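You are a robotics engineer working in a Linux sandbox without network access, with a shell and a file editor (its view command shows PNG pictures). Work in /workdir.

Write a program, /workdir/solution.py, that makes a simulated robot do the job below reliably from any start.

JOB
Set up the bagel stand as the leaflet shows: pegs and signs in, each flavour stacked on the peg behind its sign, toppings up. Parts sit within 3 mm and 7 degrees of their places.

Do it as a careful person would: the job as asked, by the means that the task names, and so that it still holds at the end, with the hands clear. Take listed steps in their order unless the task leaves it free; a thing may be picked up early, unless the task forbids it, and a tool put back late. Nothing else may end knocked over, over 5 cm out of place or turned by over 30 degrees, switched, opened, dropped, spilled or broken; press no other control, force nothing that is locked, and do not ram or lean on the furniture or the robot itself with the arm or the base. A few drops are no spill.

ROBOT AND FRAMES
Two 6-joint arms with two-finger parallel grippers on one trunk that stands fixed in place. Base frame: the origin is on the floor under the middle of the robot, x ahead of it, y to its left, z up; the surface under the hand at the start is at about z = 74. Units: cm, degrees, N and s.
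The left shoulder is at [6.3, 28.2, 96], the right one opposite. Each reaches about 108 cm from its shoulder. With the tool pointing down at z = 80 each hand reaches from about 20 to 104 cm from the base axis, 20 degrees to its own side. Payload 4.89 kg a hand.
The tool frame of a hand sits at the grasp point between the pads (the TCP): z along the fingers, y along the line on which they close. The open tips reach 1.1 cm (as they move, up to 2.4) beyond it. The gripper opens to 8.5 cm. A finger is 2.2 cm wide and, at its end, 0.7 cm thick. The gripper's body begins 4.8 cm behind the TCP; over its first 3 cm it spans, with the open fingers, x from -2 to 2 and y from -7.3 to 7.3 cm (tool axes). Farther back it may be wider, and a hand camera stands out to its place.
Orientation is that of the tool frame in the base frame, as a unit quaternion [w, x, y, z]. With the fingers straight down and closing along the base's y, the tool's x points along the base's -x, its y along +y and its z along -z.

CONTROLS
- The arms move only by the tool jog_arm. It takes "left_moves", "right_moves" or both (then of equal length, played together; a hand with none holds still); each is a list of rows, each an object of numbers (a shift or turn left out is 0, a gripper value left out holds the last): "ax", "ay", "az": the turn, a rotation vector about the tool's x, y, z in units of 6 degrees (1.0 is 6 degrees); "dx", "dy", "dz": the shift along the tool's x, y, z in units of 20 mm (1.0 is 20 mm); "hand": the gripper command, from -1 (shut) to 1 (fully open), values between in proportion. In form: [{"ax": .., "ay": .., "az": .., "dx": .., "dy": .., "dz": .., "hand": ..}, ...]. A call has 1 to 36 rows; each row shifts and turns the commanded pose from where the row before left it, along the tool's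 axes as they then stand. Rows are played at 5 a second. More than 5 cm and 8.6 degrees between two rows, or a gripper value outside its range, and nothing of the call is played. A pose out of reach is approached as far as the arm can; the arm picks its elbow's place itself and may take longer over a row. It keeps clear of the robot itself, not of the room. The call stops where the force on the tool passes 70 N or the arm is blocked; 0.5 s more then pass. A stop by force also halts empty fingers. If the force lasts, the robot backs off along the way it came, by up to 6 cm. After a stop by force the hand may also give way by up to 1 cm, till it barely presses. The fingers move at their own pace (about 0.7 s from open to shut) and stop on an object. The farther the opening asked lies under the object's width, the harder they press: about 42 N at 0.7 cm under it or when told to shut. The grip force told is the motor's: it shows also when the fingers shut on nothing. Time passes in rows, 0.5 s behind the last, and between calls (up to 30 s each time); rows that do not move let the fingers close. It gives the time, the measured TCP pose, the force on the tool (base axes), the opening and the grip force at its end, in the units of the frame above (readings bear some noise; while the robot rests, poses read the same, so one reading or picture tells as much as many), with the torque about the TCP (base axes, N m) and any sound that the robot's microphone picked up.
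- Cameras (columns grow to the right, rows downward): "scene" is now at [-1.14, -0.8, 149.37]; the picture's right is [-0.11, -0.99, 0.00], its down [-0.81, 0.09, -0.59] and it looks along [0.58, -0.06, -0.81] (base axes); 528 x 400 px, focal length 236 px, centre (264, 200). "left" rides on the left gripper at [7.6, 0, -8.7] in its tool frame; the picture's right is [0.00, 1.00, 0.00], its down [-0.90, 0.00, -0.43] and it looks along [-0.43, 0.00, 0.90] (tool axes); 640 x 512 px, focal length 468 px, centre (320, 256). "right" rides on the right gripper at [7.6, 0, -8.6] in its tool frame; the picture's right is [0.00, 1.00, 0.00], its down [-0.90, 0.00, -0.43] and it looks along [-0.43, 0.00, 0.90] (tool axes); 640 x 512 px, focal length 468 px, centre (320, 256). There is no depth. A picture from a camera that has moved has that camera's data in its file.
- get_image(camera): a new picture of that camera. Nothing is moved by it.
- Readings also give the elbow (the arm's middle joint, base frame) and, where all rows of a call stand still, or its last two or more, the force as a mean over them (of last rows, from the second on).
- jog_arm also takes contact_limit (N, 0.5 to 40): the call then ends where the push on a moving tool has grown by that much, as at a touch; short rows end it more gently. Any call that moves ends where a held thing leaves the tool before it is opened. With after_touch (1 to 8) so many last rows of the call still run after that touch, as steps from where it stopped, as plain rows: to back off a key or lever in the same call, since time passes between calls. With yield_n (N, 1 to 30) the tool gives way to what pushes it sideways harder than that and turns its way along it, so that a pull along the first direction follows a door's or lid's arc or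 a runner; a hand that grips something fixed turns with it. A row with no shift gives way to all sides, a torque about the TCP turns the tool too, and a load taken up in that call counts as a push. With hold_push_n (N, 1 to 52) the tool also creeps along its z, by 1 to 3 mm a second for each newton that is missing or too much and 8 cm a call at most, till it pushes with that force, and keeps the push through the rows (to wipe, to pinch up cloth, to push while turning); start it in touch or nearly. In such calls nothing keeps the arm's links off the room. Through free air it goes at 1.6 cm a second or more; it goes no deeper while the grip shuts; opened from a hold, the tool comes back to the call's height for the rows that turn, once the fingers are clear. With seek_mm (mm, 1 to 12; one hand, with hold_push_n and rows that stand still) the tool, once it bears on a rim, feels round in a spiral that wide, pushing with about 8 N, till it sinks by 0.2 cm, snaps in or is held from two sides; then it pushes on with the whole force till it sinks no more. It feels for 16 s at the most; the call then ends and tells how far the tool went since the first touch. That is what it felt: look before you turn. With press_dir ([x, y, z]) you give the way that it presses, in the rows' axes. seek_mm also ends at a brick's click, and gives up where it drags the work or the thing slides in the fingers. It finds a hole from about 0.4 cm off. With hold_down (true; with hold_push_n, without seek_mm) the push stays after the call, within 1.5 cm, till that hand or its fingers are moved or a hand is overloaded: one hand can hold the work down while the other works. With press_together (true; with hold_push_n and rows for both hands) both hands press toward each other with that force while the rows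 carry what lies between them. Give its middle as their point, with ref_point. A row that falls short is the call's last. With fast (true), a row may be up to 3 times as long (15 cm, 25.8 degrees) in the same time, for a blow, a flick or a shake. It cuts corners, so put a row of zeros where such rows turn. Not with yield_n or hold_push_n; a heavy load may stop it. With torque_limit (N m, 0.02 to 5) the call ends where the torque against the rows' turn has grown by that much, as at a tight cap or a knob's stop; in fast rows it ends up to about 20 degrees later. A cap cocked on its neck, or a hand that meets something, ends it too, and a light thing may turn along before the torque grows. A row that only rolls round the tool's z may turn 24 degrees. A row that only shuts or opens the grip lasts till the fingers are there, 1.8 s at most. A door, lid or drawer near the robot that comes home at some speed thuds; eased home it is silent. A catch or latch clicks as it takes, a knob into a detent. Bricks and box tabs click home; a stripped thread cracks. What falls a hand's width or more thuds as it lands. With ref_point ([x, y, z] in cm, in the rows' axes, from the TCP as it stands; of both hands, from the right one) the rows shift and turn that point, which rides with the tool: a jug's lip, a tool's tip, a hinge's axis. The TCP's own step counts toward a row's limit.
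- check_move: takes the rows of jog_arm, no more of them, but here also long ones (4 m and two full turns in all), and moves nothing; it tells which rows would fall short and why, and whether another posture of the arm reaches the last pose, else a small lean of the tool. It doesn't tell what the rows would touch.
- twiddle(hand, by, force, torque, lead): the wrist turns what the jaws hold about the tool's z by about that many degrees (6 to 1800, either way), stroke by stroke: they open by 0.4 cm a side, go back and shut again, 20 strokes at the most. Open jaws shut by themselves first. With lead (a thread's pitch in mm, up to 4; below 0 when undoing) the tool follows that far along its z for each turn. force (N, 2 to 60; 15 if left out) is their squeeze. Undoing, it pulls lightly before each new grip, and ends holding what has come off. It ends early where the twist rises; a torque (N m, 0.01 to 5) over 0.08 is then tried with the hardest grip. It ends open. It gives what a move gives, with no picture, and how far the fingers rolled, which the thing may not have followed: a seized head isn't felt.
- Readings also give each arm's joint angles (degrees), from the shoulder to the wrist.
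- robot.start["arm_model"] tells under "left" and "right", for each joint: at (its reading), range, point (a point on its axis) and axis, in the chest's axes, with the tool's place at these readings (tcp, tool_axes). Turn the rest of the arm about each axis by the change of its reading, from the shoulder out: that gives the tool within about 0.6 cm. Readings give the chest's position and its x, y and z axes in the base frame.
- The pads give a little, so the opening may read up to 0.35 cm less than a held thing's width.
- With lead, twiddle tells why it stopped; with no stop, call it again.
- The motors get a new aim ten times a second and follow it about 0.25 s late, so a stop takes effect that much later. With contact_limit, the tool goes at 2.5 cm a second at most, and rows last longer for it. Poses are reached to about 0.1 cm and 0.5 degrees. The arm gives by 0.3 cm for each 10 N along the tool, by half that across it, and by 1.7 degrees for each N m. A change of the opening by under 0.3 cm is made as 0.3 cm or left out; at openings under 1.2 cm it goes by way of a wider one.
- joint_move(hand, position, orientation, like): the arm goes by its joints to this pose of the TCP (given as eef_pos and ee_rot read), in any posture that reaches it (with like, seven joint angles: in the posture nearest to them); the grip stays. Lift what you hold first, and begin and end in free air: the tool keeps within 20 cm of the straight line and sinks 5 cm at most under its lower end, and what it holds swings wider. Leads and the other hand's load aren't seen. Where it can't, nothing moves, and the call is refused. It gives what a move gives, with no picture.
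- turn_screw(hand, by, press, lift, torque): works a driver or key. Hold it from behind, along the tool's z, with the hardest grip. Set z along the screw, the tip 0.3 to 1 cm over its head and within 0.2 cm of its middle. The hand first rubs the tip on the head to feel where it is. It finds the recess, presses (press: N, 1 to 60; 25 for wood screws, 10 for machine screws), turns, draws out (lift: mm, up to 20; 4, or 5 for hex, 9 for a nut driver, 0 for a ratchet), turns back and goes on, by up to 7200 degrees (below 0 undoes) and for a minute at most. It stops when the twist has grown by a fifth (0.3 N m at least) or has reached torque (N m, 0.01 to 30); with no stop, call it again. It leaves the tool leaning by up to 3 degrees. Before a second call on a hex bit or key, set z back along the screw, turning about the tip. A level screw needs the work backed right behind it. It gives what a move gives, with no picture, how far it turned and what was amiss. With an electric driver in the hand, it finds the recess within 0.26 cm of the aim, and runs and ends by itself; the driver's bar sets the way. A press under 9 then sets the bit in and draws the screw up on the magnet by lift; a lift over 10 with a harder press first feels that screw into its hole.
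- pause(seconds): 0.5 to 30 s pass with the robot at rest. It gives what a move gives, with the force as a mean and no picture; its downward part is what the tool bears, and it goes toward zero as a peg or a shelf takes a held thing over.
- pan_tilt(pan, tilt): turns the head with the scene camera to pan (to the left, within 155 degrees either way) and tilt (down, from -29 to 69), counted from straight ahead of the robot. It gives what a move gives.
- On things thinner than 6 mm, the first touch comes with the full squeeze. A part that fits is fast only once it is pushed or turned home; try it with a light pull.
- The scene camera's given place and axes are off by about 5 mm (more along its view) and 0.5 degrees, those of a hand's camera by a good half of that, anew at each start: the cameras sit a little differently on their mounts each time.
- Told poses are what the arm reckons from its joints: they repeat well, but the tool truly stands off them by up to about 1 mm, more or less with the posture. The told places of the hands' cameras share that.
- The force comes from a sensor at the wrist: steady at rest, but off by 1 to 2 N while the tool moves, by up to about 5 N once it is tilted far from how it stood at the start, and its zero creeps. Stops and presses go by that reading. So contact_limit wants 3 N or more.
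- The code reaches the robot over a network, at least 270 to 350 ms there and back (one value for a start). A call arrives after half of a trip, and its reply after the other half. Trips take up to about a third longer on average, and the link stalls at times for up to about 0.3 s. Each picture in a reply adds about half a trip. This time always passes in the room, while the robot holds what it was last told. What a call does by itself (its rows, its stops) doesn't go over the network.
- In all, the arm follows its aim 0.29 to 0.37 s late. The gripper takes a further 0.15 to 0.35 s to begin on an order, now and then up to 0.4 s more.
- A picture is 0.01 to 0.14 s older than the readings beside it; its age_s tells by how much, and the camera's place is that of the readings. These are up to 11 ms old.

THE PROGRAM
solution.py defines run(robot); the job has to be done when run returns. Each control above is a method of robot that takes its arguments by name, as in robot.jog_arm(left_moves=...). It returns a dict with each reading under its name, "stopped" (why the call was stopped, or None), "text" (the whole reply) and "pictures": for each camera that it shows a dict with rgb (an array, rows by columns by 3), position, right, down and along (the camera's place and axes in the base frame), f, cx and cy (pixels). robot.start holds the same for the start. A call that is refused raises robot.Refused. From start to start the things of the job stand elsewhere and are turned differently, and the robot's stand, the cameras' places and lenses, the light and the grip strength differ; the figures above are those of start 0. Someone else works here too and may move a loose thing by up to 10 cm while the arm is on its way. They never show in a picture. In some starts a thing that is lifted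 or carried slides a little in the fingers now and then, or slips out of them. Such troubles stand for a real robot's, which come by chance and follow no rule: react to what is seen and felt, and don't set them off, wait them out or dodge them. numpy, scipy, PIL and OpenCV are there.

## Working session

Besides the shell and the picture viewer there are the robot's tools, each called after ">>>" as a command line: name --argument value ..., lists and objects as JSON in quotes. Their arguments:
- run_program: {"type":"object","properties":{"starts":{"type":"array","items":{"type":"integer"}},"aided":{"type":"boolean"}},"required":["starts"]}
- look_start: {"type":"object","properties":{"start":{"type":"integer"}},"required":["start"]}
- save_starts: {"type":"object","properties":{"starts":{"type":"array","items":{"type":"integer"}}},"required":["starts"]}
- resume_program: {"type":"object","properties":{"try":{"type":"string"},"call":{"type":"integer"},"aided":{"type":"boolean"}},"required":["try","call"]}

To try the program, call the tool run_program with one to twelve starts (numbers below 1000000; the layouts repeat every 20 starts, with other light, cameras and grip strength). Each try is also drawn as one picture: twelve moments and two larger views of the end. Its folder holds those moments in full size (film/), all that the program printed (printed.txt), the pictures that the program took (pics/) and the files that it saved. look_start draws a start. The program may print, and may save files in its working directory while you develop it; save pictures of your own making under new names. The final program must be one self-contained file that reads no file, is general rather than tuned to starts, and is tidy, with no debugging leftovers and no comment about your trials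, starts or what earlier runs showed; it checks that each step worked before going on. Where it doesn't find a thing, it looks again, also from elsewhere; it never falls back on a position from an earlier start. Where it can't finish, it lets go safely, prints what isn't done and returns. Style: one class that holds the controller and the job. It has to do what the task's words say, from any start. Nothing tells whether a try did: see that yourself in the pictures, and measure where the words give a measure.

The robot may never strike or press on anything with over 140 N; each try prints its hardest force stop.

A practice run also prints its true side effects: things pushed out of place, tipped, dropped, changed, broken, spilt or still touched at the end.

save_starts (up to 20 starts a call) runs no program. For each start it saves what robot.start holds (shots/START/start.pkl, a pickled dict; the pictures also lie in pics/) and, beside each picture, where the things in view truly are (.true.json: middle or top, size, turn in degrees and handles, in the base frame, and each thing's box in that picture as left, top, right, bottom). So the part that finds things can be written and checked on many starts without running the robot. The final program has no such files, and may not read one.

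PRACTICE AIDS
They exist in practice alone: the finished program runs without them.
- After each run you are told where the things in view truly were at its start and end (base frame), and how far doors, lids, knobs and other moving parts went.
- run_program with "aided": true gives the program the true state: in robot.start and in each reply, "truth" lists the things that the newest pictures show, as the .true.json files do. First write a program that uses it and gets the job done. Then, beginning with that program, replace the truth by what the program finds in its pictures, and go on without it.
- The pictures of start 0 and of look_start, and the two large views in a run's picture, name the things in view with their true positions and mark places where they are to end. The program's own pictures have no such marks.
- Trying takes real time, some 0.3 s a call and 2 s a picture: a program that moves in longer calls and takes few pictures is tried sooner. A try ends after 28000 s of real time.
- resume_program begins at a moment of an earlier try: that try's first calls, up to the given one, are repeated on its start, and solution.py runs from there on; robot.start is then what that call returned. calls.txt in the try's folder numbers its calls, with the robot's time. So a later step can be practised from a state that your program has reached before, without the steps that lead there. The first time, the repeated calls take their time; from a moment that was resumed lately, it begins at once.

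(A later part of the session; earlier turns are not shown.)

```bash
cd /workdir; wc -l src/*.py; cat src/a_head.py src/b_motion.py
```

```text
  161 src/a_head.py
  187 src/b_motion.py
  261 src/c_vision.py
  296 src/d_find.py
  145 src/e_plan.py
  288 src/f_job.py
 1338 total
"""Sets up the bagel stand: pegs first, then the three stacks, then the signs.

Lengths are in cm and angles in degrees. A pose is a pair (position, rotation matrix).
"""
import itertools
from types import SimpleNamespace as Record

import cv2
import numpy as np
from scipy.ndimage import gaussian_filter1d
from scipy.spatial.transform import Rotation

X, Y, Z = np.eye(3)
DOWN = np.diag([-1.0, 1.0, -1.0])
SIDES = {'left': 1, 'right': -1}
TABLE = 74.0

# Form, size, colour and spread of the colour of every kind of thing. A colour is (warmth, pinkness,
# lightness): OPPONENT applied to the logarithms of red, green and blue, with the marble as white.
OPPONENT = np.array([[1, 0, -1], [1 / 2, -1, 1 / 2], [1 / 3, 1 / 3, 1 / 3]], np.float32)
GREY, HUED, GLOSSY = (0.1, 0.045, 0.25), (0.1, 0.045, 0.45), (0.15, 0.028, 0.45)
KINDS = {
    'base': ('box', (26.0, 11.6, 2.6), (0.0, 0.0, 5.1), GREY),
    'rack': ('box', (25.2, 7.4, 1.8), (0.68, -0.05, 4.7), HUED),
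    'tray': ('tray', (26.0, 17.0, 1.2), (-0.12, 0.0, 4.55), GREY),
    'leaflet': ('sheet', (40.0, 0.4, 4.0), (0.1, -0.03, 5.0), GREY),
    'long peg': ('peg', (1.2, 1.2, 11.2), (0.58, -0.06, 4.75), HUED),
    'short peg': ('peg', (1.2, 1.2, 9.2), (0.58, -0.06, 4.75), HUED),
    'flax bagel': ('bagel', (5.6, 5.6, 2.0), (0.52, -0.005, 4.5), HUED),
    'sesame bagel': ('bagel', (5.6, 5.6, 2.0), (0.67, -0.1, 5.05), HUED),
    'beetroot bagel': ('bagel', (5.6, 5.6, 2.0), (0.5, 0.25, 4.85), HUED),
    'flax sign': ('sign', (5.6, 0.4, 4.6), (0.5, 0.05, 4.2), GLOSSY),
    'sesame sign': ('sign', (5.6, 0.4, 4.6), (0.72, -0.17, 4.9), HUED),
    'beetroot sign': ('sign', (5.6, 0.4, 4.6), (0.54, 0.41, 4.55), HUED),
}

# The base's frame has its origin in the middle of the slab and its slots toward -y.
PITCH, SOCKET_Y, SLOT_Y, BASE_TOP, HOLE_DEPTH = 8.8, 2.0, -4.4, 1.3, 1.6
RACK_PITCH, RACK_PEG_Y, RACK_SIGN_Y, RACK_FLOOR = 9.0, 2.1, -2.3, -0.3
TRAY_RIM, TRAY_FLOOR = 0.45, -0.2

# How each form of part is taken: extra opening of the fingers, how far the gripped point lies
# from their tips, the gap they keep to the surface, and the stand-off of the last look.
HANDLING = {
    'peg': Record(spare=1.8, depth=2.6, gap=0.1, standoff=5.3),
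    'bagel': Record(spare=1.0, depth=0.75, gap=0.25, standoff=2.8),
    'sign': Record(spare=1.1, depth=1.3, gap=0.0, standoff=3.3),
}

# The leaflet: from left to right, each peg with its flavour and the number of bagels.
COLUMNS = (('short peg', 'flax', 3), ('long peg', 'sesame', 4), ('short peg', 'beetroot', 3))


class BagelStand:
    """Controls the robot and does the job."""

    def __init__(self, robot):
        self.robot = robot
        self.reply = robot.start
        self.random = np.random.default_rng(0)
        self.contours = {kind: self.contour(*KINDS[kind][:2]) for kind in KINDS}
        self.marks, self.stacked = self.contour('marks', None), self.contour('stacked', None)
        self.arms = {hand: Record(offset=np.zeros(3), camera_shift=np.zeros(3), camera_turn=np.eye(3),
                                  white=np.zeros(3), parked=False, load=None) for hand in SIDES}
        for hand, arm in self.arms.items():
            arm.aim = self.pose(hand)
        self.things = []
        self.picks = []
        self.base = None

    # ------------------------------------------------------------------ geometry

    @staticmethod
    def turn(vector):
        """Rotation matrix of a rotation vector in degrees."""
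        return Rotation.from_rotvec(vector, degrees=True).as_matrix()

    @staticmethod
    def angles(matrix):
        """Rotation vector, in degrees, of a rotation matrix."""
        return Rotation.from_matrix(matrix).as_rotvec(degrees=True)

    @staticmethod
    def chain(first, second):
        """The pose `second`, given in the frame `first`, in the frame that `first` is given in."""
        return first[0] + first[1] @ second[0], first[1] @ second[1]

    @staticmethod
    def invert(pose):
        return -pose[1].T @ pose[0], pose[1].T

    @staticmethod
    def thing(kind, pose):
        form, size = KINDS[kind][:2]
        return Record(kind=kind, form=form, size=np.array(size), pose=pose, support=None, placed=False)

    def tool(self, yaw, pitch=0.0):
        """Orientation of a hand that points down, turned by yaw and then pitched."""
        return self.turn(yaw * Z) @ self.turn(pitch * Y) @ DOWN

    def pose(self, hand):
        w, x, y, z = self.reply[hand + '_ee_rot']
        position = np.array(self.reply[hand + '_eef_pos']) + self.arms[hand].offset
        return position, Rotation.from_quat([x, y, z, w]).as_matrix()

    @staticmethod
    def tip(opening):
        """How far the finger tips reach beyond the TCP."""
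        return np.interp(opening, [0.0, 4.0, 5.3, 6.6, 8.5], [2.4, 2.2, 2.0, 1.7, 1.1])

    @staticmethod
    def bearing(hand, position):
        """Direction from an arm's shoulder to a place; the wrist's range is centred on it."""
        return np.degrees(np.arctan2(position[1] - 28.2 * SIDES[hand], position[0] - 6.3))

    @staticmethod
    def distance(thing, points):
        """Signed distance of points from a thing's surface."""
        local = (points - thing.pose[0]) @ thing.pose[1]
        outside = np.abs(local) - thing.size / 2
        rounding = thing.size[2] / 2 if thing.form == 'bagel' else 0.0
        if thing.form in ('peg', 'bagel'):
            radial = np.hypot(local[..., 0], local[..., 1]) - thing.size[0] / 2
            outside = np.stack([radial, outside[..., 2]], -1) + rounding
        gap = np.linalg.norm(np.maximum(outside, 0), axis=-1) + np.minimum(outside.max(-1), 0) - rounding
        if thing.form == 'tray':
            gap = np.maximum(gap, np.minimum(-outside[..., :2].max(-1) - TRAY_RIM, local[..., 2] - TRAY_FLOOR))
        return gap

    @staticmethod
    def half_height(part, rotation):
        """How far a part reaches below its middle when it is turned so."""
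        upright, half = np.abs(rotation[2]), part.size / 2
        if part.form == 'bagel':
            return (half[0] - half[2]) * np.hypot(*upright[:2]) + half[2]
        if part.form == 'peg':
            return half[0] * np.hypot(*upright[:2]) + half[2] * upright[2]
        return upright @ half

    def floor(self, position):
        """Height of the table, tray, rack or base under a place."""
        for thing in self.things:
            if thing.form in ('box', 'tray'):
                if np.all(np.abs((position - thing.pose[0]) @ thing.pose[1])[:2] < thing.size[:2] / 2):
                    return thing.pose[0][2] + (TRAY_FLOOR if thing.form == 'tray' else thing.size[2] / 2)
        return TABLE

    def others(self, thing):
        return [other for other in self.things if other is not thing]

    def parts(self, but=None):
        return [other for other in self.others(but) if other.form in HANDLING]

    def shift(self, fixture, pose):
        """Gives a thing a new pose, along with what is seated in it."""
        change = self.chain(pose, self.invert(fixture.pose))
        fixture.pose = pose
        for thing in self.things:
            if thing.support is fixture:
                thing.pose = self.chain(change, thing.pose)

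    # ------------------------------------------------------------------ moving

    def split(self, hand, pose):
        """A tool pose as position, lean and yaw: numbers that can be interpolated."""
        position, rotation = pose
        axis = np.cross(-Z, rotation[:, 2])
        lean = axis / (np.linalg.norm(axis) + 1e-9) * np.degrees(np.arctan2(np.linalg.norm(axis), -rotation[2, 2]))
        middle = self.bearing(hand, position)
        yaw = self.angles(self.turn(-middle * Z) @ self.turn(-lean) @ rotation @ DOWN)[2]
        return np.r_[position, lean, middle + yaw]

    def join(self, values):
        return values[..., :3], self.turn(values[..., 3:6]) @ self.turn(values[..., 6:] * Z) @ DOWN

    @staticmethod
    def between(first, last, step, angle):
        """Split poses in even steps from after the first to the last."""
        change = last - first
        count = int(np.ceil(max(np.linalg.norm(change[:3]) / step, np.linalg.norm(change[3:]) / angle, 1)))
        return first + np.linspace(1 / count, 1, count)[:, None] * change

    def rows(self, hand, way, step, angle, rests):
        """Rows that lead from the hand's aim through the poses of `way`."""
        rows, now = [], self.arms[hand].aim
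        for pose in way:
            first, last = self.split(hand, now), self.split(hand, pose)
            if rows and np.abs(last - first).max() < 0.02:
                continue
            rows += [{'dx': 0.0} for _ in range(rests if rows else 0)]
            for following in zip(*self.join(self.between(first, last, step, angle))):
                shift, turn = self.chain(self.invert(now), following)
                rows.append(dict(zip(('dx', 'dy', 'dz', 'ax', 'ay', 'az'),
                                     np.r_[shift / 2, self.angles(turn) / 6].tolist())))
                now = following
        return rows

    def jog(self, hand, rows, **options):
        self.reply = self.robot.jog_arm(**{hand + '_moves': rows}, **options)
        if self.reply['stopped']:
            self.arms[hand].aim = self.pose(hand)
        return self.reply['stopped']

    def move(self, hand, *way, step=4.0, opening=None, **options):
        """Moves through the given poses; tells why it was stopped, if it was."""
        rows = self.rows(hand, way, step, 7.5, 2)
        if opening is not None:
            rows[0]['hand'] = opening / 4.25 - 1
        self.arms[hand].parked = False
        for first in range(0, len(rows), 36):
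            if self.jog(hand, rows[first:first + 36], **options):
                return self.reply['stopped']
        # Rows count from the commanded pose, which is not told: keep an estimate of it.
        share = 1.0 if np.any(np.greater(self.miss(hand, way[-1]), (0.25, 1.2))) else 0.45
        self.arms[hand].aim = self.join(share * self.split(hand, self.pose(hand))
                                        + (1 - share) * self.split(hand, way[-1]))
        return None

    def miss(self, hand, pose):
        """By what length and angle the hand is off a pose."""
        shift, turn = self.chain(self.invert(self.pose(hand)), pose)
        return np.linalg.norm(shift), np.linalg.norm(self.angles(turn))

    def settle(self, hand, pose, step=2.0):
        """Brings the hand to a pose in free air, closely."""
        for _ in range(3):
            shift, turn = self.miss(hand, pose)
            if shift < 0.1 and turn < 0.7:
                return
            self.move(hand, pose, step=step)
        if np.any(np.greater(self.miss(hand, pose), (0.4, 2.0))):
            raise RuntimeError('the %s hand did not get to its place' % hand)

    def grip(self, hand, opening):
        """Sets the fingers' opening and gives the force with which they then press."""
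        rows = [{'hand': opening / 4.25 - 1} for _ in range(5)]
        if self.jog(hand, rows):
            self.jog(hand, rows)
        return self.reply[hand + '_finger_force']

    def holding(self, hand):
        return self.reply[hand + '_finger_force'] > 0.8 and self.reply[hand + '_grip_width'] > 0.5

    @staticmethod
    def backed(pose, length):
        """A tool pose drawn back along the fingers."""
        return pose[0] - length * pose[1][:, 2], pose[1]

    @staticmethod
    def raised(pose, height):
        return pose[0] + height * Z, pose[1]

    def body(self, opening, load=None):
        """Balls (x, y, z, radius) in the tool frame that fill the hand and what it carries."""
        tip, half = self.tip(opening), opening / 2
        balls = [(0, 0, -6.8, 2), (0, 0, -11, 4), (0, 0, -16, 4.5), (0, 0, -23, 6.5), (5, 0, -10.5, 2.3)]
        for side in (-1, 1):
            balls += [(x, side * (half + y), tip, 0) for x in (-1.1, 0, 1.1) for y in (0, 0.7)]
            balls += [(x, side * (half + radius), tip - back, radius) for x in (-0.6, 0.6)
                      for back, radius in ((0.7, 0.45), (1.5, 0.6), (2.5, 0.75), (3.6, 0.85))]
            balls += [(0, side * (half + 1), tip - 5.2, 1.8), (0, side * (2.8 + 0.3 * opening), -6.4, 2),
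                      (0, side * 2.2, -6.8, 2), (7.6, side * 1.8, -9.4, 2.4)]
        if load is None:
            return np.array(balls)
        points, _, _, tube, _ = self.contours[load.kind]
        return np.vstack([balls, np.c_[load.hold[0] + points @ load.hold[1].T, tube]])

    @staticmethod
    def wrist(hand, poses):
        """For tool poses: where the forearm meets the wrist, how far the arm is stretched and how
        far the last joint is rolled."""
        positions, rotations = poses
        pivot = np.array([6.0, 42.0 * SIDES[hand], 96.0])
        hub = positions - 24.2 * rotations[..., 2] - pivot
        aside = np.arcsin(np.minimum(13.4 / np.hypot(hub[:, 0], hub[:, 1]), 1))
        heading = np.arctan2(hub[:, 1], hub[:, 0]) + SIDES[hand] * aside
        across = np.c_[-np.sin(heading), np.cos(heading), 0 * heading]
        link = np.cross(rotations[..., 2], across)
        link /= np.linalg.norm(link, axis=1, keepdims=True)
        joint = hub - 10 * link
        stretch = np.sqrt(np.maximum((joint ** 2).sum(1) - 13.4 ** 2, 0))
        roll = np.degrees(np.arccos(np.clip(-(link * rotations[..., 0]).sum(1), -1, 1)))
        return pivot + joint, stretch, roll

    def clearance(self, hand, poses, balls, things):
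        """Least gap between the hand and the table or the things, for each of the tool poses."""
        centres = poses[0][:, None] + balls[:, :3] @ poses[1].swapaxes(1, 2)
        centres = np.concatenate([centres, self.wrist(hand, poses)[0][:, None]], 1)
        gap = centres[..., 2] - TABLE
        for thing in things:
            gap = np.minimum(gap, self.distance(thing, centres))
        return (gap - np.r_[balls[:, 3], 7.5]).min(1)

    def route(self, hand, goal, balls, corners):
        """A way to a pose over the given corners, each leg as low as it is clear."""
        first, last = self.split(hand, self.arms[hand].aim), self.split(hand, goal)
        places = np.array([first[:2], *corners, last[:2]])
        lengths = np.cumsum(np.r_[0, np.linalg.norm(np.diff(places, axis=0), axis=1) + 1e-3])
        stops = first + (lengths / lengths[-1])[:, None] * (last - first)
        stops[:, :2], stops[1:-1, 2] = places, min(first[2], last[2])
        way = []
        for ends in zip(stops, stops[1:]):
            ends = np.array(ends)
            for height in np.arange(ends[:, 2].min(), 125):
                ends[:, 2] = np.maximum(ends[:, 2], height)
                leg = np.vstack([ends[:1], self.between(*ends, 1.2, 6.0)])
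                if self.clearance(hand, self.join(leg), balls, self.things).min() > 1.2:
                    break
            way += [self.join(end) for end in ends]
        return way + [goal]

    def travel(self, hand, goal, opening=None, corners=()):
        """Takes the hand, with what it carries, over everything to a pose."""
        arm = self.arms[hand]
        widest = max(self.reply[hand + '_grip_width'], opening or 0)
        for _ in range(3):
            way = self.route(hand, goal, self.body(widest, arm.load), corners)
            stopped = self.move(hand, *way, opening=opening)
            if arm.load and not self.holding(hand):
                raise RuntimeError('the %s slipped out' % arm.load.kind)
            if not stopped:
                return
            corners = ()
            self.move(hand, self.raised(self.pose(hand), 2))
        raise RuntimeError('the %s arm was stopped: %s' % (hand, stopped))

    def reachable(self, hand, way):
        try:
            reply = self.robot.check_move(**{hand + '_moves': self.rows(hand, way, 30.0, 40.0, 0)})
        except self.robot.Refused:
            return False
        return 'fall short' not in reply['text']

    def park(self, hand):
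        if not self.arms[hand].parked:
            self.travel(hand, (np.array([42.0, 50.0 * SIDES[hand], 106.0]), DOWN), opening=8.5)
            self.arms[hand].parked = True

    def use(self, hand):
        """Gets the other arm out of this one's way."""
        self.park('right' if hand == 'left' else 'left')

    def hand_for(self, position):
        """The hand that is best placed to look at a spot; near the middle, the one at work."""
        bias = sum(SIDES[hand] for hand, arm in self.arms.items() if not arm.parked)
        margin = 12 if position[0] < 65 else 2
        return 'left' if position[1] + margin * bias > 0 else 'right'
```

```bash
cd /workdir; cat src/e_plan.py src/f_job.py
```

```text
    # ------------------------------------------------------------------ planning

    def grasps(self, part):
        """Ways to take a part: pairs of tool pose and the part's width between the pads."""
        position, rotation = part.pose
        if part.form == 'sign':
            pinches = [(rotation @ self.turn(spin * Z), 1.4, part.size[0]) for spin in (0, 180)]
            pinches += [(rotation @ self.turn(spin * Y), 0.0, part.size[2]) for spin in (90, -90)]
        else:
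            level = np.degrees(np.arctan2(-rotation[2, 0], rotation[2, 1])) if abs(rotation[2, 2]) < 0.999 else 0
            ends, along = ((0, 180), part.size[2] / 2 - 1.8) if part.form == 'peg' else ((0,), 0.0)
            pinches = [(rotation @ self.turn((level + spin) * Z) @ self.turn(end * X), along, part.size[0])
                       for spin in range(0, 360, 5 * len(ends) + 5) for end in ends]
        handling = HANDLING[part.form]
        bottom = position[2] - self.half_height(part, rotation)
        pitches = self.turn(np.arange(0, 360, 12 if part.form == 'bagel' else 15)[:, None] * X) @ -np.array([Y, X, Z])
        for frame, along, width in pinches:
            point = position + along * frame[:, 2]
            room = point[2] - bottom - handling.gap
            for tool in frame @ pitches:
                slant, steep = abs(tool[2, 0]), -tool[2, 2]
                if steep > 0.45 and abs(tool[2, 1]) < 0.6:
                    # A slanted finger has only its lower corner beside a flat part.
                    side = 1.1 if slant < 0.1 else min(1.1, room / (steep + slant))
                    depth = min(handling.depth, (room - side * slant) / steep)
                    touch = np.array([(side - 1.1) * np.sign(tool[2, 0]), 0, self.tip(width) - depth])
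                    yield (point - tool @ touch, tool), width

    def effort(self, hand, poses, opening, things):
        """How awkward each of some tool poses is; infinite where it is blocked or out of reach."""
        positions, rotations = (np.array(column) for column in zip(*poses))
        balls = self.body(opening)
        tight = self.clearance(hand, (positions, rotations), balls, things)
        roomy = np.min([self.clearance(hand, (positions - back * rotations[..., 2] + 0.45 * Z, rotations), balls, things)
                        for back in (0, 1.5, 3, 5.5)], 0)
        _, stretch, roll = self.wrist(hand, (positions, rotations))
        lean = np.degrees(np.arccos(np.clip(-rotations[:, 2, 2], -1, 1)))
        cost = (12 * np.maximum(0.6 - roomy, 0) + (roll / 130) ** 2 + lean / 35 + 3 * np.maximum(-rotations[:, 2, 0], 0)
                + 0.01 * stretch + 0.4 * np.maximum(stretch - 75, 0) + 0.2 * np.maximum(32 - stretch, 0))
        return np.where((tight > -0.15) & (roomy > 0.05) & (stretch < 80.5) & (roll < 168) & (lean < 64), cost, np.inf)

    def seat_pose(self, seat, turn=np.eye(3)):
        return self.chain(self.base.pose, (seat.position, turn))

    def seatings(self, part, hold, seat):
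        """Ways to put a held part into its seat: pairs of cost and tool pose. A bagel that would
        have to be dropped the last bit of its way costs more, for it may bounce off centre."""
        turns = self.turn(np.arange(0, 360, 180 if part.form == 'sign' else 10)[:, None] * Z)
        if part.form == 'peg':
            turns = turns @ self.turn(180 * (hold[0] @ hold[1][:, 2] > 0) * X)
        tools = [self.tool_at(seat, turn, hold) for turn in turns]
        drop = self.chain(tools[0], hold)[0][2] - self.seat_pose(seat)[0][2]
        return [(12 * min(drop, 1) + 4 * (part.form == 'sign' and index), tool) for index, tool in enumerate(tools)]

    def tool_at(self, seat, turn, hold):
        """Where the tool lets go of a part: at its seat or, if a peg would meet the palm, higher."""
        tool = self.chain(self.seat_pose(seat, turn), self.invert(hold))
        if seat.peg_top is None or tool[1][2, 2] > -0.9:
            return tool
        return self.raised(tool, max(0.0, self.base.pose[0][2] + seat.peg_top - 4.45 - tool[0][2]))

    def free_spot(self, part):
        """A clear place on the table near a part, among the other things."""
        fixtures = [thing for thing in self.things if thing.form in ('box', 'tray')]
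        corners = np.vstack([thing.pose[0] + self.contours[thing.kind][0] @ thing.pose[1].T for thing in fixtures])
        low, high = corners.min(0) + 4, corners.max(0) - 4
        spots = np.mgrid[max(low[0], 32):min(high[0], 72):1.5, low[1]:high[1]:1.5, TABLE + 0.5:TABLE + 1]
        spots = spots.reshape(3, -1).T
        room = np.min([self.distance(thing, spots) for thing in self.others(part)], 0)
        merit = np.minimum(room, 10) - 0.06 * np.linalg.norm(spots - part.pose[0], axis=1)
        return spots[(merit + self.random.normal(0, 0.3, len(spots))).argmax()]

    def restings(self, part, hold, spot, opening):
        """Ways to lay a held part down at a spot: pairs of cost and tool pose. A bagel is let go so
        that it tips over toppings up, if the hand can turn it that far."""
        pitches = np.arange(-55, 56, 5)
        ups = np.array([(self.tool(0, pitch) @ hold[1])[2] for pitch in pitches])
        if part.form == 'bagel':
            costs = np.where(ups[:, 2] > 0.3, 3 * (1 - ups[:, 2]), 12 + 5 * ups[:, 2])
        else:
            costs = 10 * (np.abs(ups[:, 2]) if part.form == 'peg' else np.hypot(ups[:, 0], ups[:, 2]))
        options, balls = [], self.body(opening)
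        for yaw in range(0, 360, 30):
            rotation = self.tool(yaw, pitches[costs.argmin()])
            position = spot - rotation @ hold[0]
            position[2] = TABLE + 0.15 + max(self.half_height(part, rotation @ hold[1]) - rotation[2] @ hold[0],
                                             (balls[:, 3] - balls[:, :3] @ rotation[2]).max())
            options.append((costs.min(), (position, rotation)))
        return options

    def plans(self, part, seat):
        """Ways to bring a part to its seat or, with no seat, to a free spot; the easiest first."""
        others, plans = self.others(part), []
        grasps = list(self.grasps(part))
        spot = None if seat else self.free_spot(part)
        for hand, width in itertools.product(SIDES, sorted({width for _, width in grasps})):
            picks = [tool for tool, across in grasps if across == width]
            opening = width + HANDLING[part.form].spare
            endings = {}
            for pick, cost in zip(picks, self.effort(hand, picks, opening, others)):
                if not np.isfinite(cost):
                    continue
                hold = self.chain(self.invert(pick), part.pose)
                axes = hold[1] if part.form == 'sign' else hold[1][:, 2]
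                style = tuple(np.round(np.r_[hold[0], axes.ravel()], 2))
                if style not in endings:
                    extras, goals = zip(*(self.seatings(part, hold, seat) if seat
                                          else self.restings(part, hold, spot, opening)))
                    endings[style] = (goals, self.effort(hand, goals, opening, others) + extras,
                                      np.array([self.split(hand, goal)[6] for goal in goals]))
                goals, costs, yaws = endings[style]
                tries = sum(np.linalg.norm(pick[0] - old[0]) < 2 and np.trace(pick[1].T @ old[1]) > 2.8
                            for old in self.picks)
                costs = (costs + cost + np.abs(yaws - self.split(hand, pick)[6]) / 300
                         + 0.5 * self.arms[hand].parked + 1.5 * tries)
                goal = goals[costs.argmin()]
                if np.isfinite(costs.min()):
                    plans.append(Record(cost=costs.min(), hand=hand, width=width, opening=opening, hold=hold, seat=seat,
                                        pick=pick, goal=goal, turn=self.base.pose[1].T @ goal[1] @ hold[1]))
        return sorted(plans, key=lambda plan: plan.cost)

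    def choose(self, part, seat):
        """The easiest plan that the arm can carry out; a part that is awkward to take goes aside first."""
        for target in (seat, None):
            for plan in self.plans(part, target)[:14]:
                self.use(plan.hand)
                above = self.backed(plan.pick, 8)
                if self.reachable(plan.hand, [above, plan.pick, above, self.raised(plan.goal, 8), plan.goal]):
                    self.picks.append(plan.pick)
                    return plan
        raise RuntimeError('there is no way to take the %s' % part.kind)

    def detour(self, part, seat):
        """Corners that keep a carried part from passing over the other pegs and their stacks."""
        x, y, _ = self.chain(self.invert(self.base.pose), part.pose)[0]
        goal = seat.position[0]
        if part.form != 'sign':
            corners = [(goal, SOCKET_Y + 7 * np.sign(y - SOCKET_Y))]
        elif y < SLOT_Y + 1:
            corners = []
        else:
            end = 18 * np.sign(x + goal if y > 8 else x)
            corners = [(end, 9)] * bool(y > 8) + [(end, -9), (goal, -9)]
        return [self.chain(self.base.pose, (np.array([*corner, 0]), np.eye(3)))[0][:2] for corner in corners]

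    # ------------------------------------------------------------------ handling

    def approach(self, part, plan):
        """Brings the open fingers round a part, looking on the way; false if it has been moved."""
        hand, standoff = plan.hand, HANDLING[part.form].standoff
        planned = part.pose[0]
        for back in (standoff + 6, standoff, 0):
            goal = self.backed(self.chain(part.pose, self.invert(plan.hold)), back)
            if back > standoff:
                self.travel(hand, goal, opening=plan.opening)
            elif back:
                self.move(hand, goal, step=2.0)
            elif self.move(hand, goal, step=0.5, contact_limit=5) and self.miss(hand, goal)[0] > 0.4:
                self.move(hand, self.backed(goal, standoff + 4), step=2.0)
                self.things = self.others(part)
                raise RuntimeError('the fingers met something on their way to the %s' % part.kind)
            view = self.look(hand)
            if self.shown(part, view) < 0.25:
                continue
            spin = 2.0 * (part.form == 'sign' or abs(part.pose[1][2, 2]) < 0.5)
            rating, pose = self.match(part, [view], (0.4, 0.4, 0, 0, 0, spin), least=0.3)
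            slack = 1.0 if back else 0.5
            there = rating > (0.55 if part.form == 'bagel' else 0.3)
            if there:
                part.pose = pose
            if not there or np.linalg.norm(pose[0] - planned) > slack:
                self.move(hand, self.backed(goal, standoff + 6 - back), step=2.0)
                if not there:
                    self.things = self.others(part)
                return False
            planned = pose[0]
            if part.form == 'bagel' and back:
                before = part.pose[1], len(self.things)
                if back > standoff:
                    self.note_bagels(view)
                else:
                    self.find_top(part, [view])
                if part.pose[1] is not before[0] or len(self.things) > before[1]:
                    return False
        return True

    def take(self, part, plan):
        """Closes the fingers on a part, gently if it is a bagel, and lifts it clear."""
        hand = plan.hand
        if part.form == 'bagel':
            for opening in (5.25, 5.1, 4.95, 4.8):
                if self.grip(hand, opening) > 2.5 or opening < 4.9:
                    break
                self.grip(hand, opening + 0.45)
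        else:
            self.grip(hand, 0.0 if part.form == 'peg' else plan.width - 0.55)
        self.things = self.others(part)
        part.hold = self.chain(self.invert(self.pose(hand)), part.pose)
        part.hold[0][1] = plan.hold[0][1]
        part.home, part.support = (part.pose, part.support), None
        self.arms[hand].load = part
        start = self.arms[hand].aim
        if self.holding(hand):
            self.move(hand, self.raised(start, 2.6), step=0.8)
        if not self.holding(hand):
            raise RuntimeError('the %s did not come along' % part.kind)
        part.pose = self.chain(self.pose(hand), part.hold)

    def check_hold(self, hand, view, disturbed):
        """Measures how far the carried part has slid in the fingers and, if it was disturbed, how
        it has turned."""
        part, tool = self.arms[hand].load, self.pose(hand)
        part.pose = self.chain(tool, part.hold)
        sideways = tool[1][:, 1] * [1, 1, 0] / np.hypot(*tool[1][:2, 1])
        frame = np.transpose([np.cross(sideways, Z), sideways, Z])
        play, pivot = (0.3, 4.0) if disturbed else (0.06, 0.3)
        rating, pose = self.match(part, [view], (play, 0.05, 0.6, 0.3, pivot, 0.3), frame, least=0.3)
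        if rating > 0.4:
            part.pose, part.hold = pose, self.chain(self.invert(tool), pose)
        elif not self.holding(hand):
            raise RuntimeError('the %s slipped out' % part.kind)

    def insert(self, plan):
        """Carries the part to its seat and lowers it in; false if it would not go in."""
        hand, seat = plan.hand, plan.seat
        part = self.arms[hand].load
        mouth = BASE_TOP if seat.peg_top is None else seat.peg_top
        height = mouth + 0.9 + part.size[2] / 2 - seat.position[2]

        def hover():
            return self.raised(self.chain(self.seat_pose(seat, plan.turn), self.invert(part.hold)), height)

        def gap():
            return (self.chain(self.pose(hand), part.hold)[0] - self.seat_pose(seat)[0])[2]

        self.travel(hand, hover(), corners=self.detour(part, seat))
        for attempt in range(4):
            view = self.look(hand)
            self.check_hold(hand, view, attempt > 1)
            if not self.check_base(view):
                self.refind_base(hand)
                self.travel(hand, hover())
                continue
            self.settle(hand, hover())
            goal = self.tool_at(seat, plan.turn, part.hold)
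            if part.form == 'bagel':
                self.move(hand, goal, step=0.5, contact_limit=5)
                if gap() < height - 2.4:
                    if self.miss(hand, goal)[0] > 0.1:
                        self.move(hand, goal, step=0.5, contact_limit=4)
                    return True
            else:
                self.move(hand, self.raised(goal, -0.1), step=0.3, contact_limit=16 if part.form == 'peg' else 10)
                if gap() > 0.8 and self.holding(hand):
                    down = self.pose(hand)[1].T @ -Z
                    self.jog(hand, [{'dz': 0.0} for _ in range(3)], hold_push_n=8, seek_mm=4, press_dir=down.tolist())
                    self.arms[hand].aim = self.pose(hand)
                if gap() < 0.8:
                    return True
            self.move(hand, self.raised(self.pose(hand), height - gap()), step=1.0)
            if not self.holding(hand):
                raise RuntimeError('the %s slipped out' % part.kind)
            self.settle(hand, hover())
        return False

    def let_go(self, hand, opening):
        """Opens the fingers and draws the hand back."""
        part, self.arms[hand].load = self.arms[hand].load, None
        part.pose = self.chain(self.pose(hand), part.hold)
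        self.grip(hand, opening)
        start = self.arms[hand].aim
        self.move(hand, self.backed(start, 2), step=1.0)
        self.move(hand, self.backed(start, 8))

    def lay_down(self, hand, goal=None):
        """Sets the carried part down on the table, at a free spot if no pose is given."""
        part = self.arms[hand].load
        opening = self.reply[hand + '_grip_width'] + HANDLING[part.form].spare
        if goal is None:
            part.pose = self.chain(self.pose(hand), part.hold)
            goals = [option[1] for option in self.restings(part, part.hold, self.free_spot(part), opening)]
            goal = goals[self.effort(hand, goals, opening, self.things).argmin()]
        self.travel(hand, self.raised(goal, 2))
        self.move(hand, goal, step=0.5, contact_limit=5)
        self.let_go(hand, opening)

    def seated(self, seat, views):
        """Checks in pictures that a seat is filled, and notes the part if it is."""
        part = self.thing(seat.kind, self.seat_pose(seat))
        part.support, part.placed = self.base, True
        rating, pose = self.match(part, views, (0.2, 0.2, 0.25, 2.0, 2.0, 1.0), least=0.35)
        offset = np.abs(pose[0] - part.pose[0])
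        if rating > 0.7 and np.hypot(*offset[:2]) < 0.4 and offset[2] < 0.5:
            seat.part = part
            self.things.append(part)
        return seat.part is not None

    def front_views(self, hand, position, distance):
        """Pictures of a place on the base from the front, to either side; the side farther from
        the camera comes first."""
        front = self.angles(self.turn((90 - self.bearing(hand, position)) * Z) @ self.base.pose[1])[2]
        now = self.split(hand, self.arms[hand].aim)[6] - self.bearing(hand, position)
        swings = np.clip((front + np.array([-35, 35]) + 180) % 360 - 180, -140, 140)
        for swing in sorted(swings, key=lambda swing: np.cos(np.radians(swing - now))):
            view = self.view(hand, position, distance, swing, 38)
            if not self.check_base(view):
                self.refind_base(hand)
            yield view

    def verify(self, seat, hand=None):
        """Looks from two places whether a seat is filled, beginning where a hand is."""
        position = self.seat_pose(seat)[0]
        views = [self.look(hand)] if hand else []
        for view in self.front_views(hand or self.hand_for(position), position, 26):
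            views.append(view)
            if len(views) > 1 and self.seated(seat, views[-2:]):
                return True
        return False

    # ------------------------------------------------------------------ the job

    def seats(self):
        """The places on the base, in the leaflet's order."""
        pegs, bagels, signs = [], [], []
        for column, (peg, flavour, count) in enumerate(COLUMNS):
            x, foot, length = (column - 1) * PITCH, BASE_TOP - HOLE_DEPTH, KINDS[peg][1][2]
            under = Record(kind=peg, position=np.array([x, SOCKET_Y, foot + length / 2]),
                           peg_top=None, under=None, part=None)
            pegs.append(under)
            for layer in range(count):
                under = Record(kind=flavour + ' bagel', position=np.array([x, SOCKET_Y, BASE_TOP + 1 + 2 * layer]),
                               peg_top=foot + length, under=under, part=None)
                bagels.append(under)
            signs.append(Record(kind=flavour + ' sign', position=np.array([x, SLOT_Y, foot + 2.3]),
                                peg_top=None, under=None, part=None))
        return pegs + bagels + signs

    def recover(self, seat, part, hand):
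        """After a part has been lost: is it in its seat, back where it came from, or elsewhere?"""
        near = part.pose[0]
        if np.linalg.norm((near - self.seat_pose(seat)[0])[:2]) < 5 and self.verify(seat):
            return
        home, support = getattr(part, 'home', (part.pose, part.support))
        if support is not None and np.linalg.norm((near - home[0])[:2]) < 5:
            self.note_fixtures([self.overview(*support.pose[0][:2])])
            self.note_rack(support)
            loose = sum(thing.kind == part.kind for thing in self.things)
            if loose >= sum(other.kind == part.kind for other in self.seats()):
                return
        self.search(part.kind, near)

    def attempt(self, seat):
        """One go at filling a seat. It may end with the part only moved to a better place."""
        loose = [thing for thing in self.things if thing.kind == seat.kind and not thing.placed]
        part = loose[0] if loose else self.search(seat.kind, None)
        if part is None:
            raise LookupError('it was not found')
        hand = None
        try:
            plan = self.choose(part, seat)
            hand = plan.hand
            if self.approach(part, plan):
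                self.take(part, plan)
                if plan.seat and self.insert(plan):
                    self.let_go(hand, plan.opening)
                    if self.verify(seat, hand):
                        return
                else:
                    self.lay_down(hand, None if plan.seat else plan.goal)
                    if self.inspect(part.kind, part.pose[0]):
                        return
        except (RuntimeError, self.robot.Refused) as trouble:
            print('%s: %s' % (seat.kind, trouble))
            self.free_hands()
        if all(thing is not part for thing in self.things):
            self.recover(seat, part, hand)

    def free_hands(self):
        """Sets down what a hand still holds, and lifts the hand clear."""
        for hand, arm in self.arms.items():
            if arm.load and self.holding(hand):
                try:
                    self.lay_down(hand)
                except RuntimeError as trouble:
                    print(trouble)
            if arm.load:
                self.let_go(hand, min(8.5, arm.load.size[0] + 1.5))

    def fill(self, seat):
        for _ in range(9):
            try:
                self.attempt(seat)
            except LookupError as trouble:
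                return print('%s: %s' % (seat.kind, trouble))
            except (RuntimeError, self.robot.Refused) as trouble:
                print('%s: %s' % (seat.kind, trouble))
            if seat.part:
                return

    def review(self, seats):
        """Looks once more at the signs and at the top of each stack, and forgets what is not there."""
        middle = self.base.pose[0] + 4 * Z
        views = list(self.front_views(self.hand_for(middle), middle, 34))
        for seat in [seat for seat in seats if seat.part and not any(top.under is seat and top.part for top in seats)]:
            self.things, seat.part = self.others(seat.part), None
            if not self.seated(seat, views):
                self.verify(seat)

    def work(self):
        seats = self.seats()
        try:
            self.survey()
            for _ in range(2):
                for seat in seats:
                    if not seat.part and (seat.under is None or seat.under.part):
                        self.fill(seat)
                self.review(seats)
                if all(seat.part for seat in seats):
                    break
        except (RuntimeError, self.robot.Refused) as trouble:
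            print(trouble)
            self.free_hands()
        for hand in SIDES:
            try:
                self.park(hand)
            except (RuntimeError, self.robot.Refused) as trouble:
                print(trouble)
        missing = [seat.kind for seat in seats if not seat.part]
        print('Not in place: ' + ', '.join(missing) if missing else 'The bagel stand is set up.')


def run(robot):
    BagelStand(robot).work()
```

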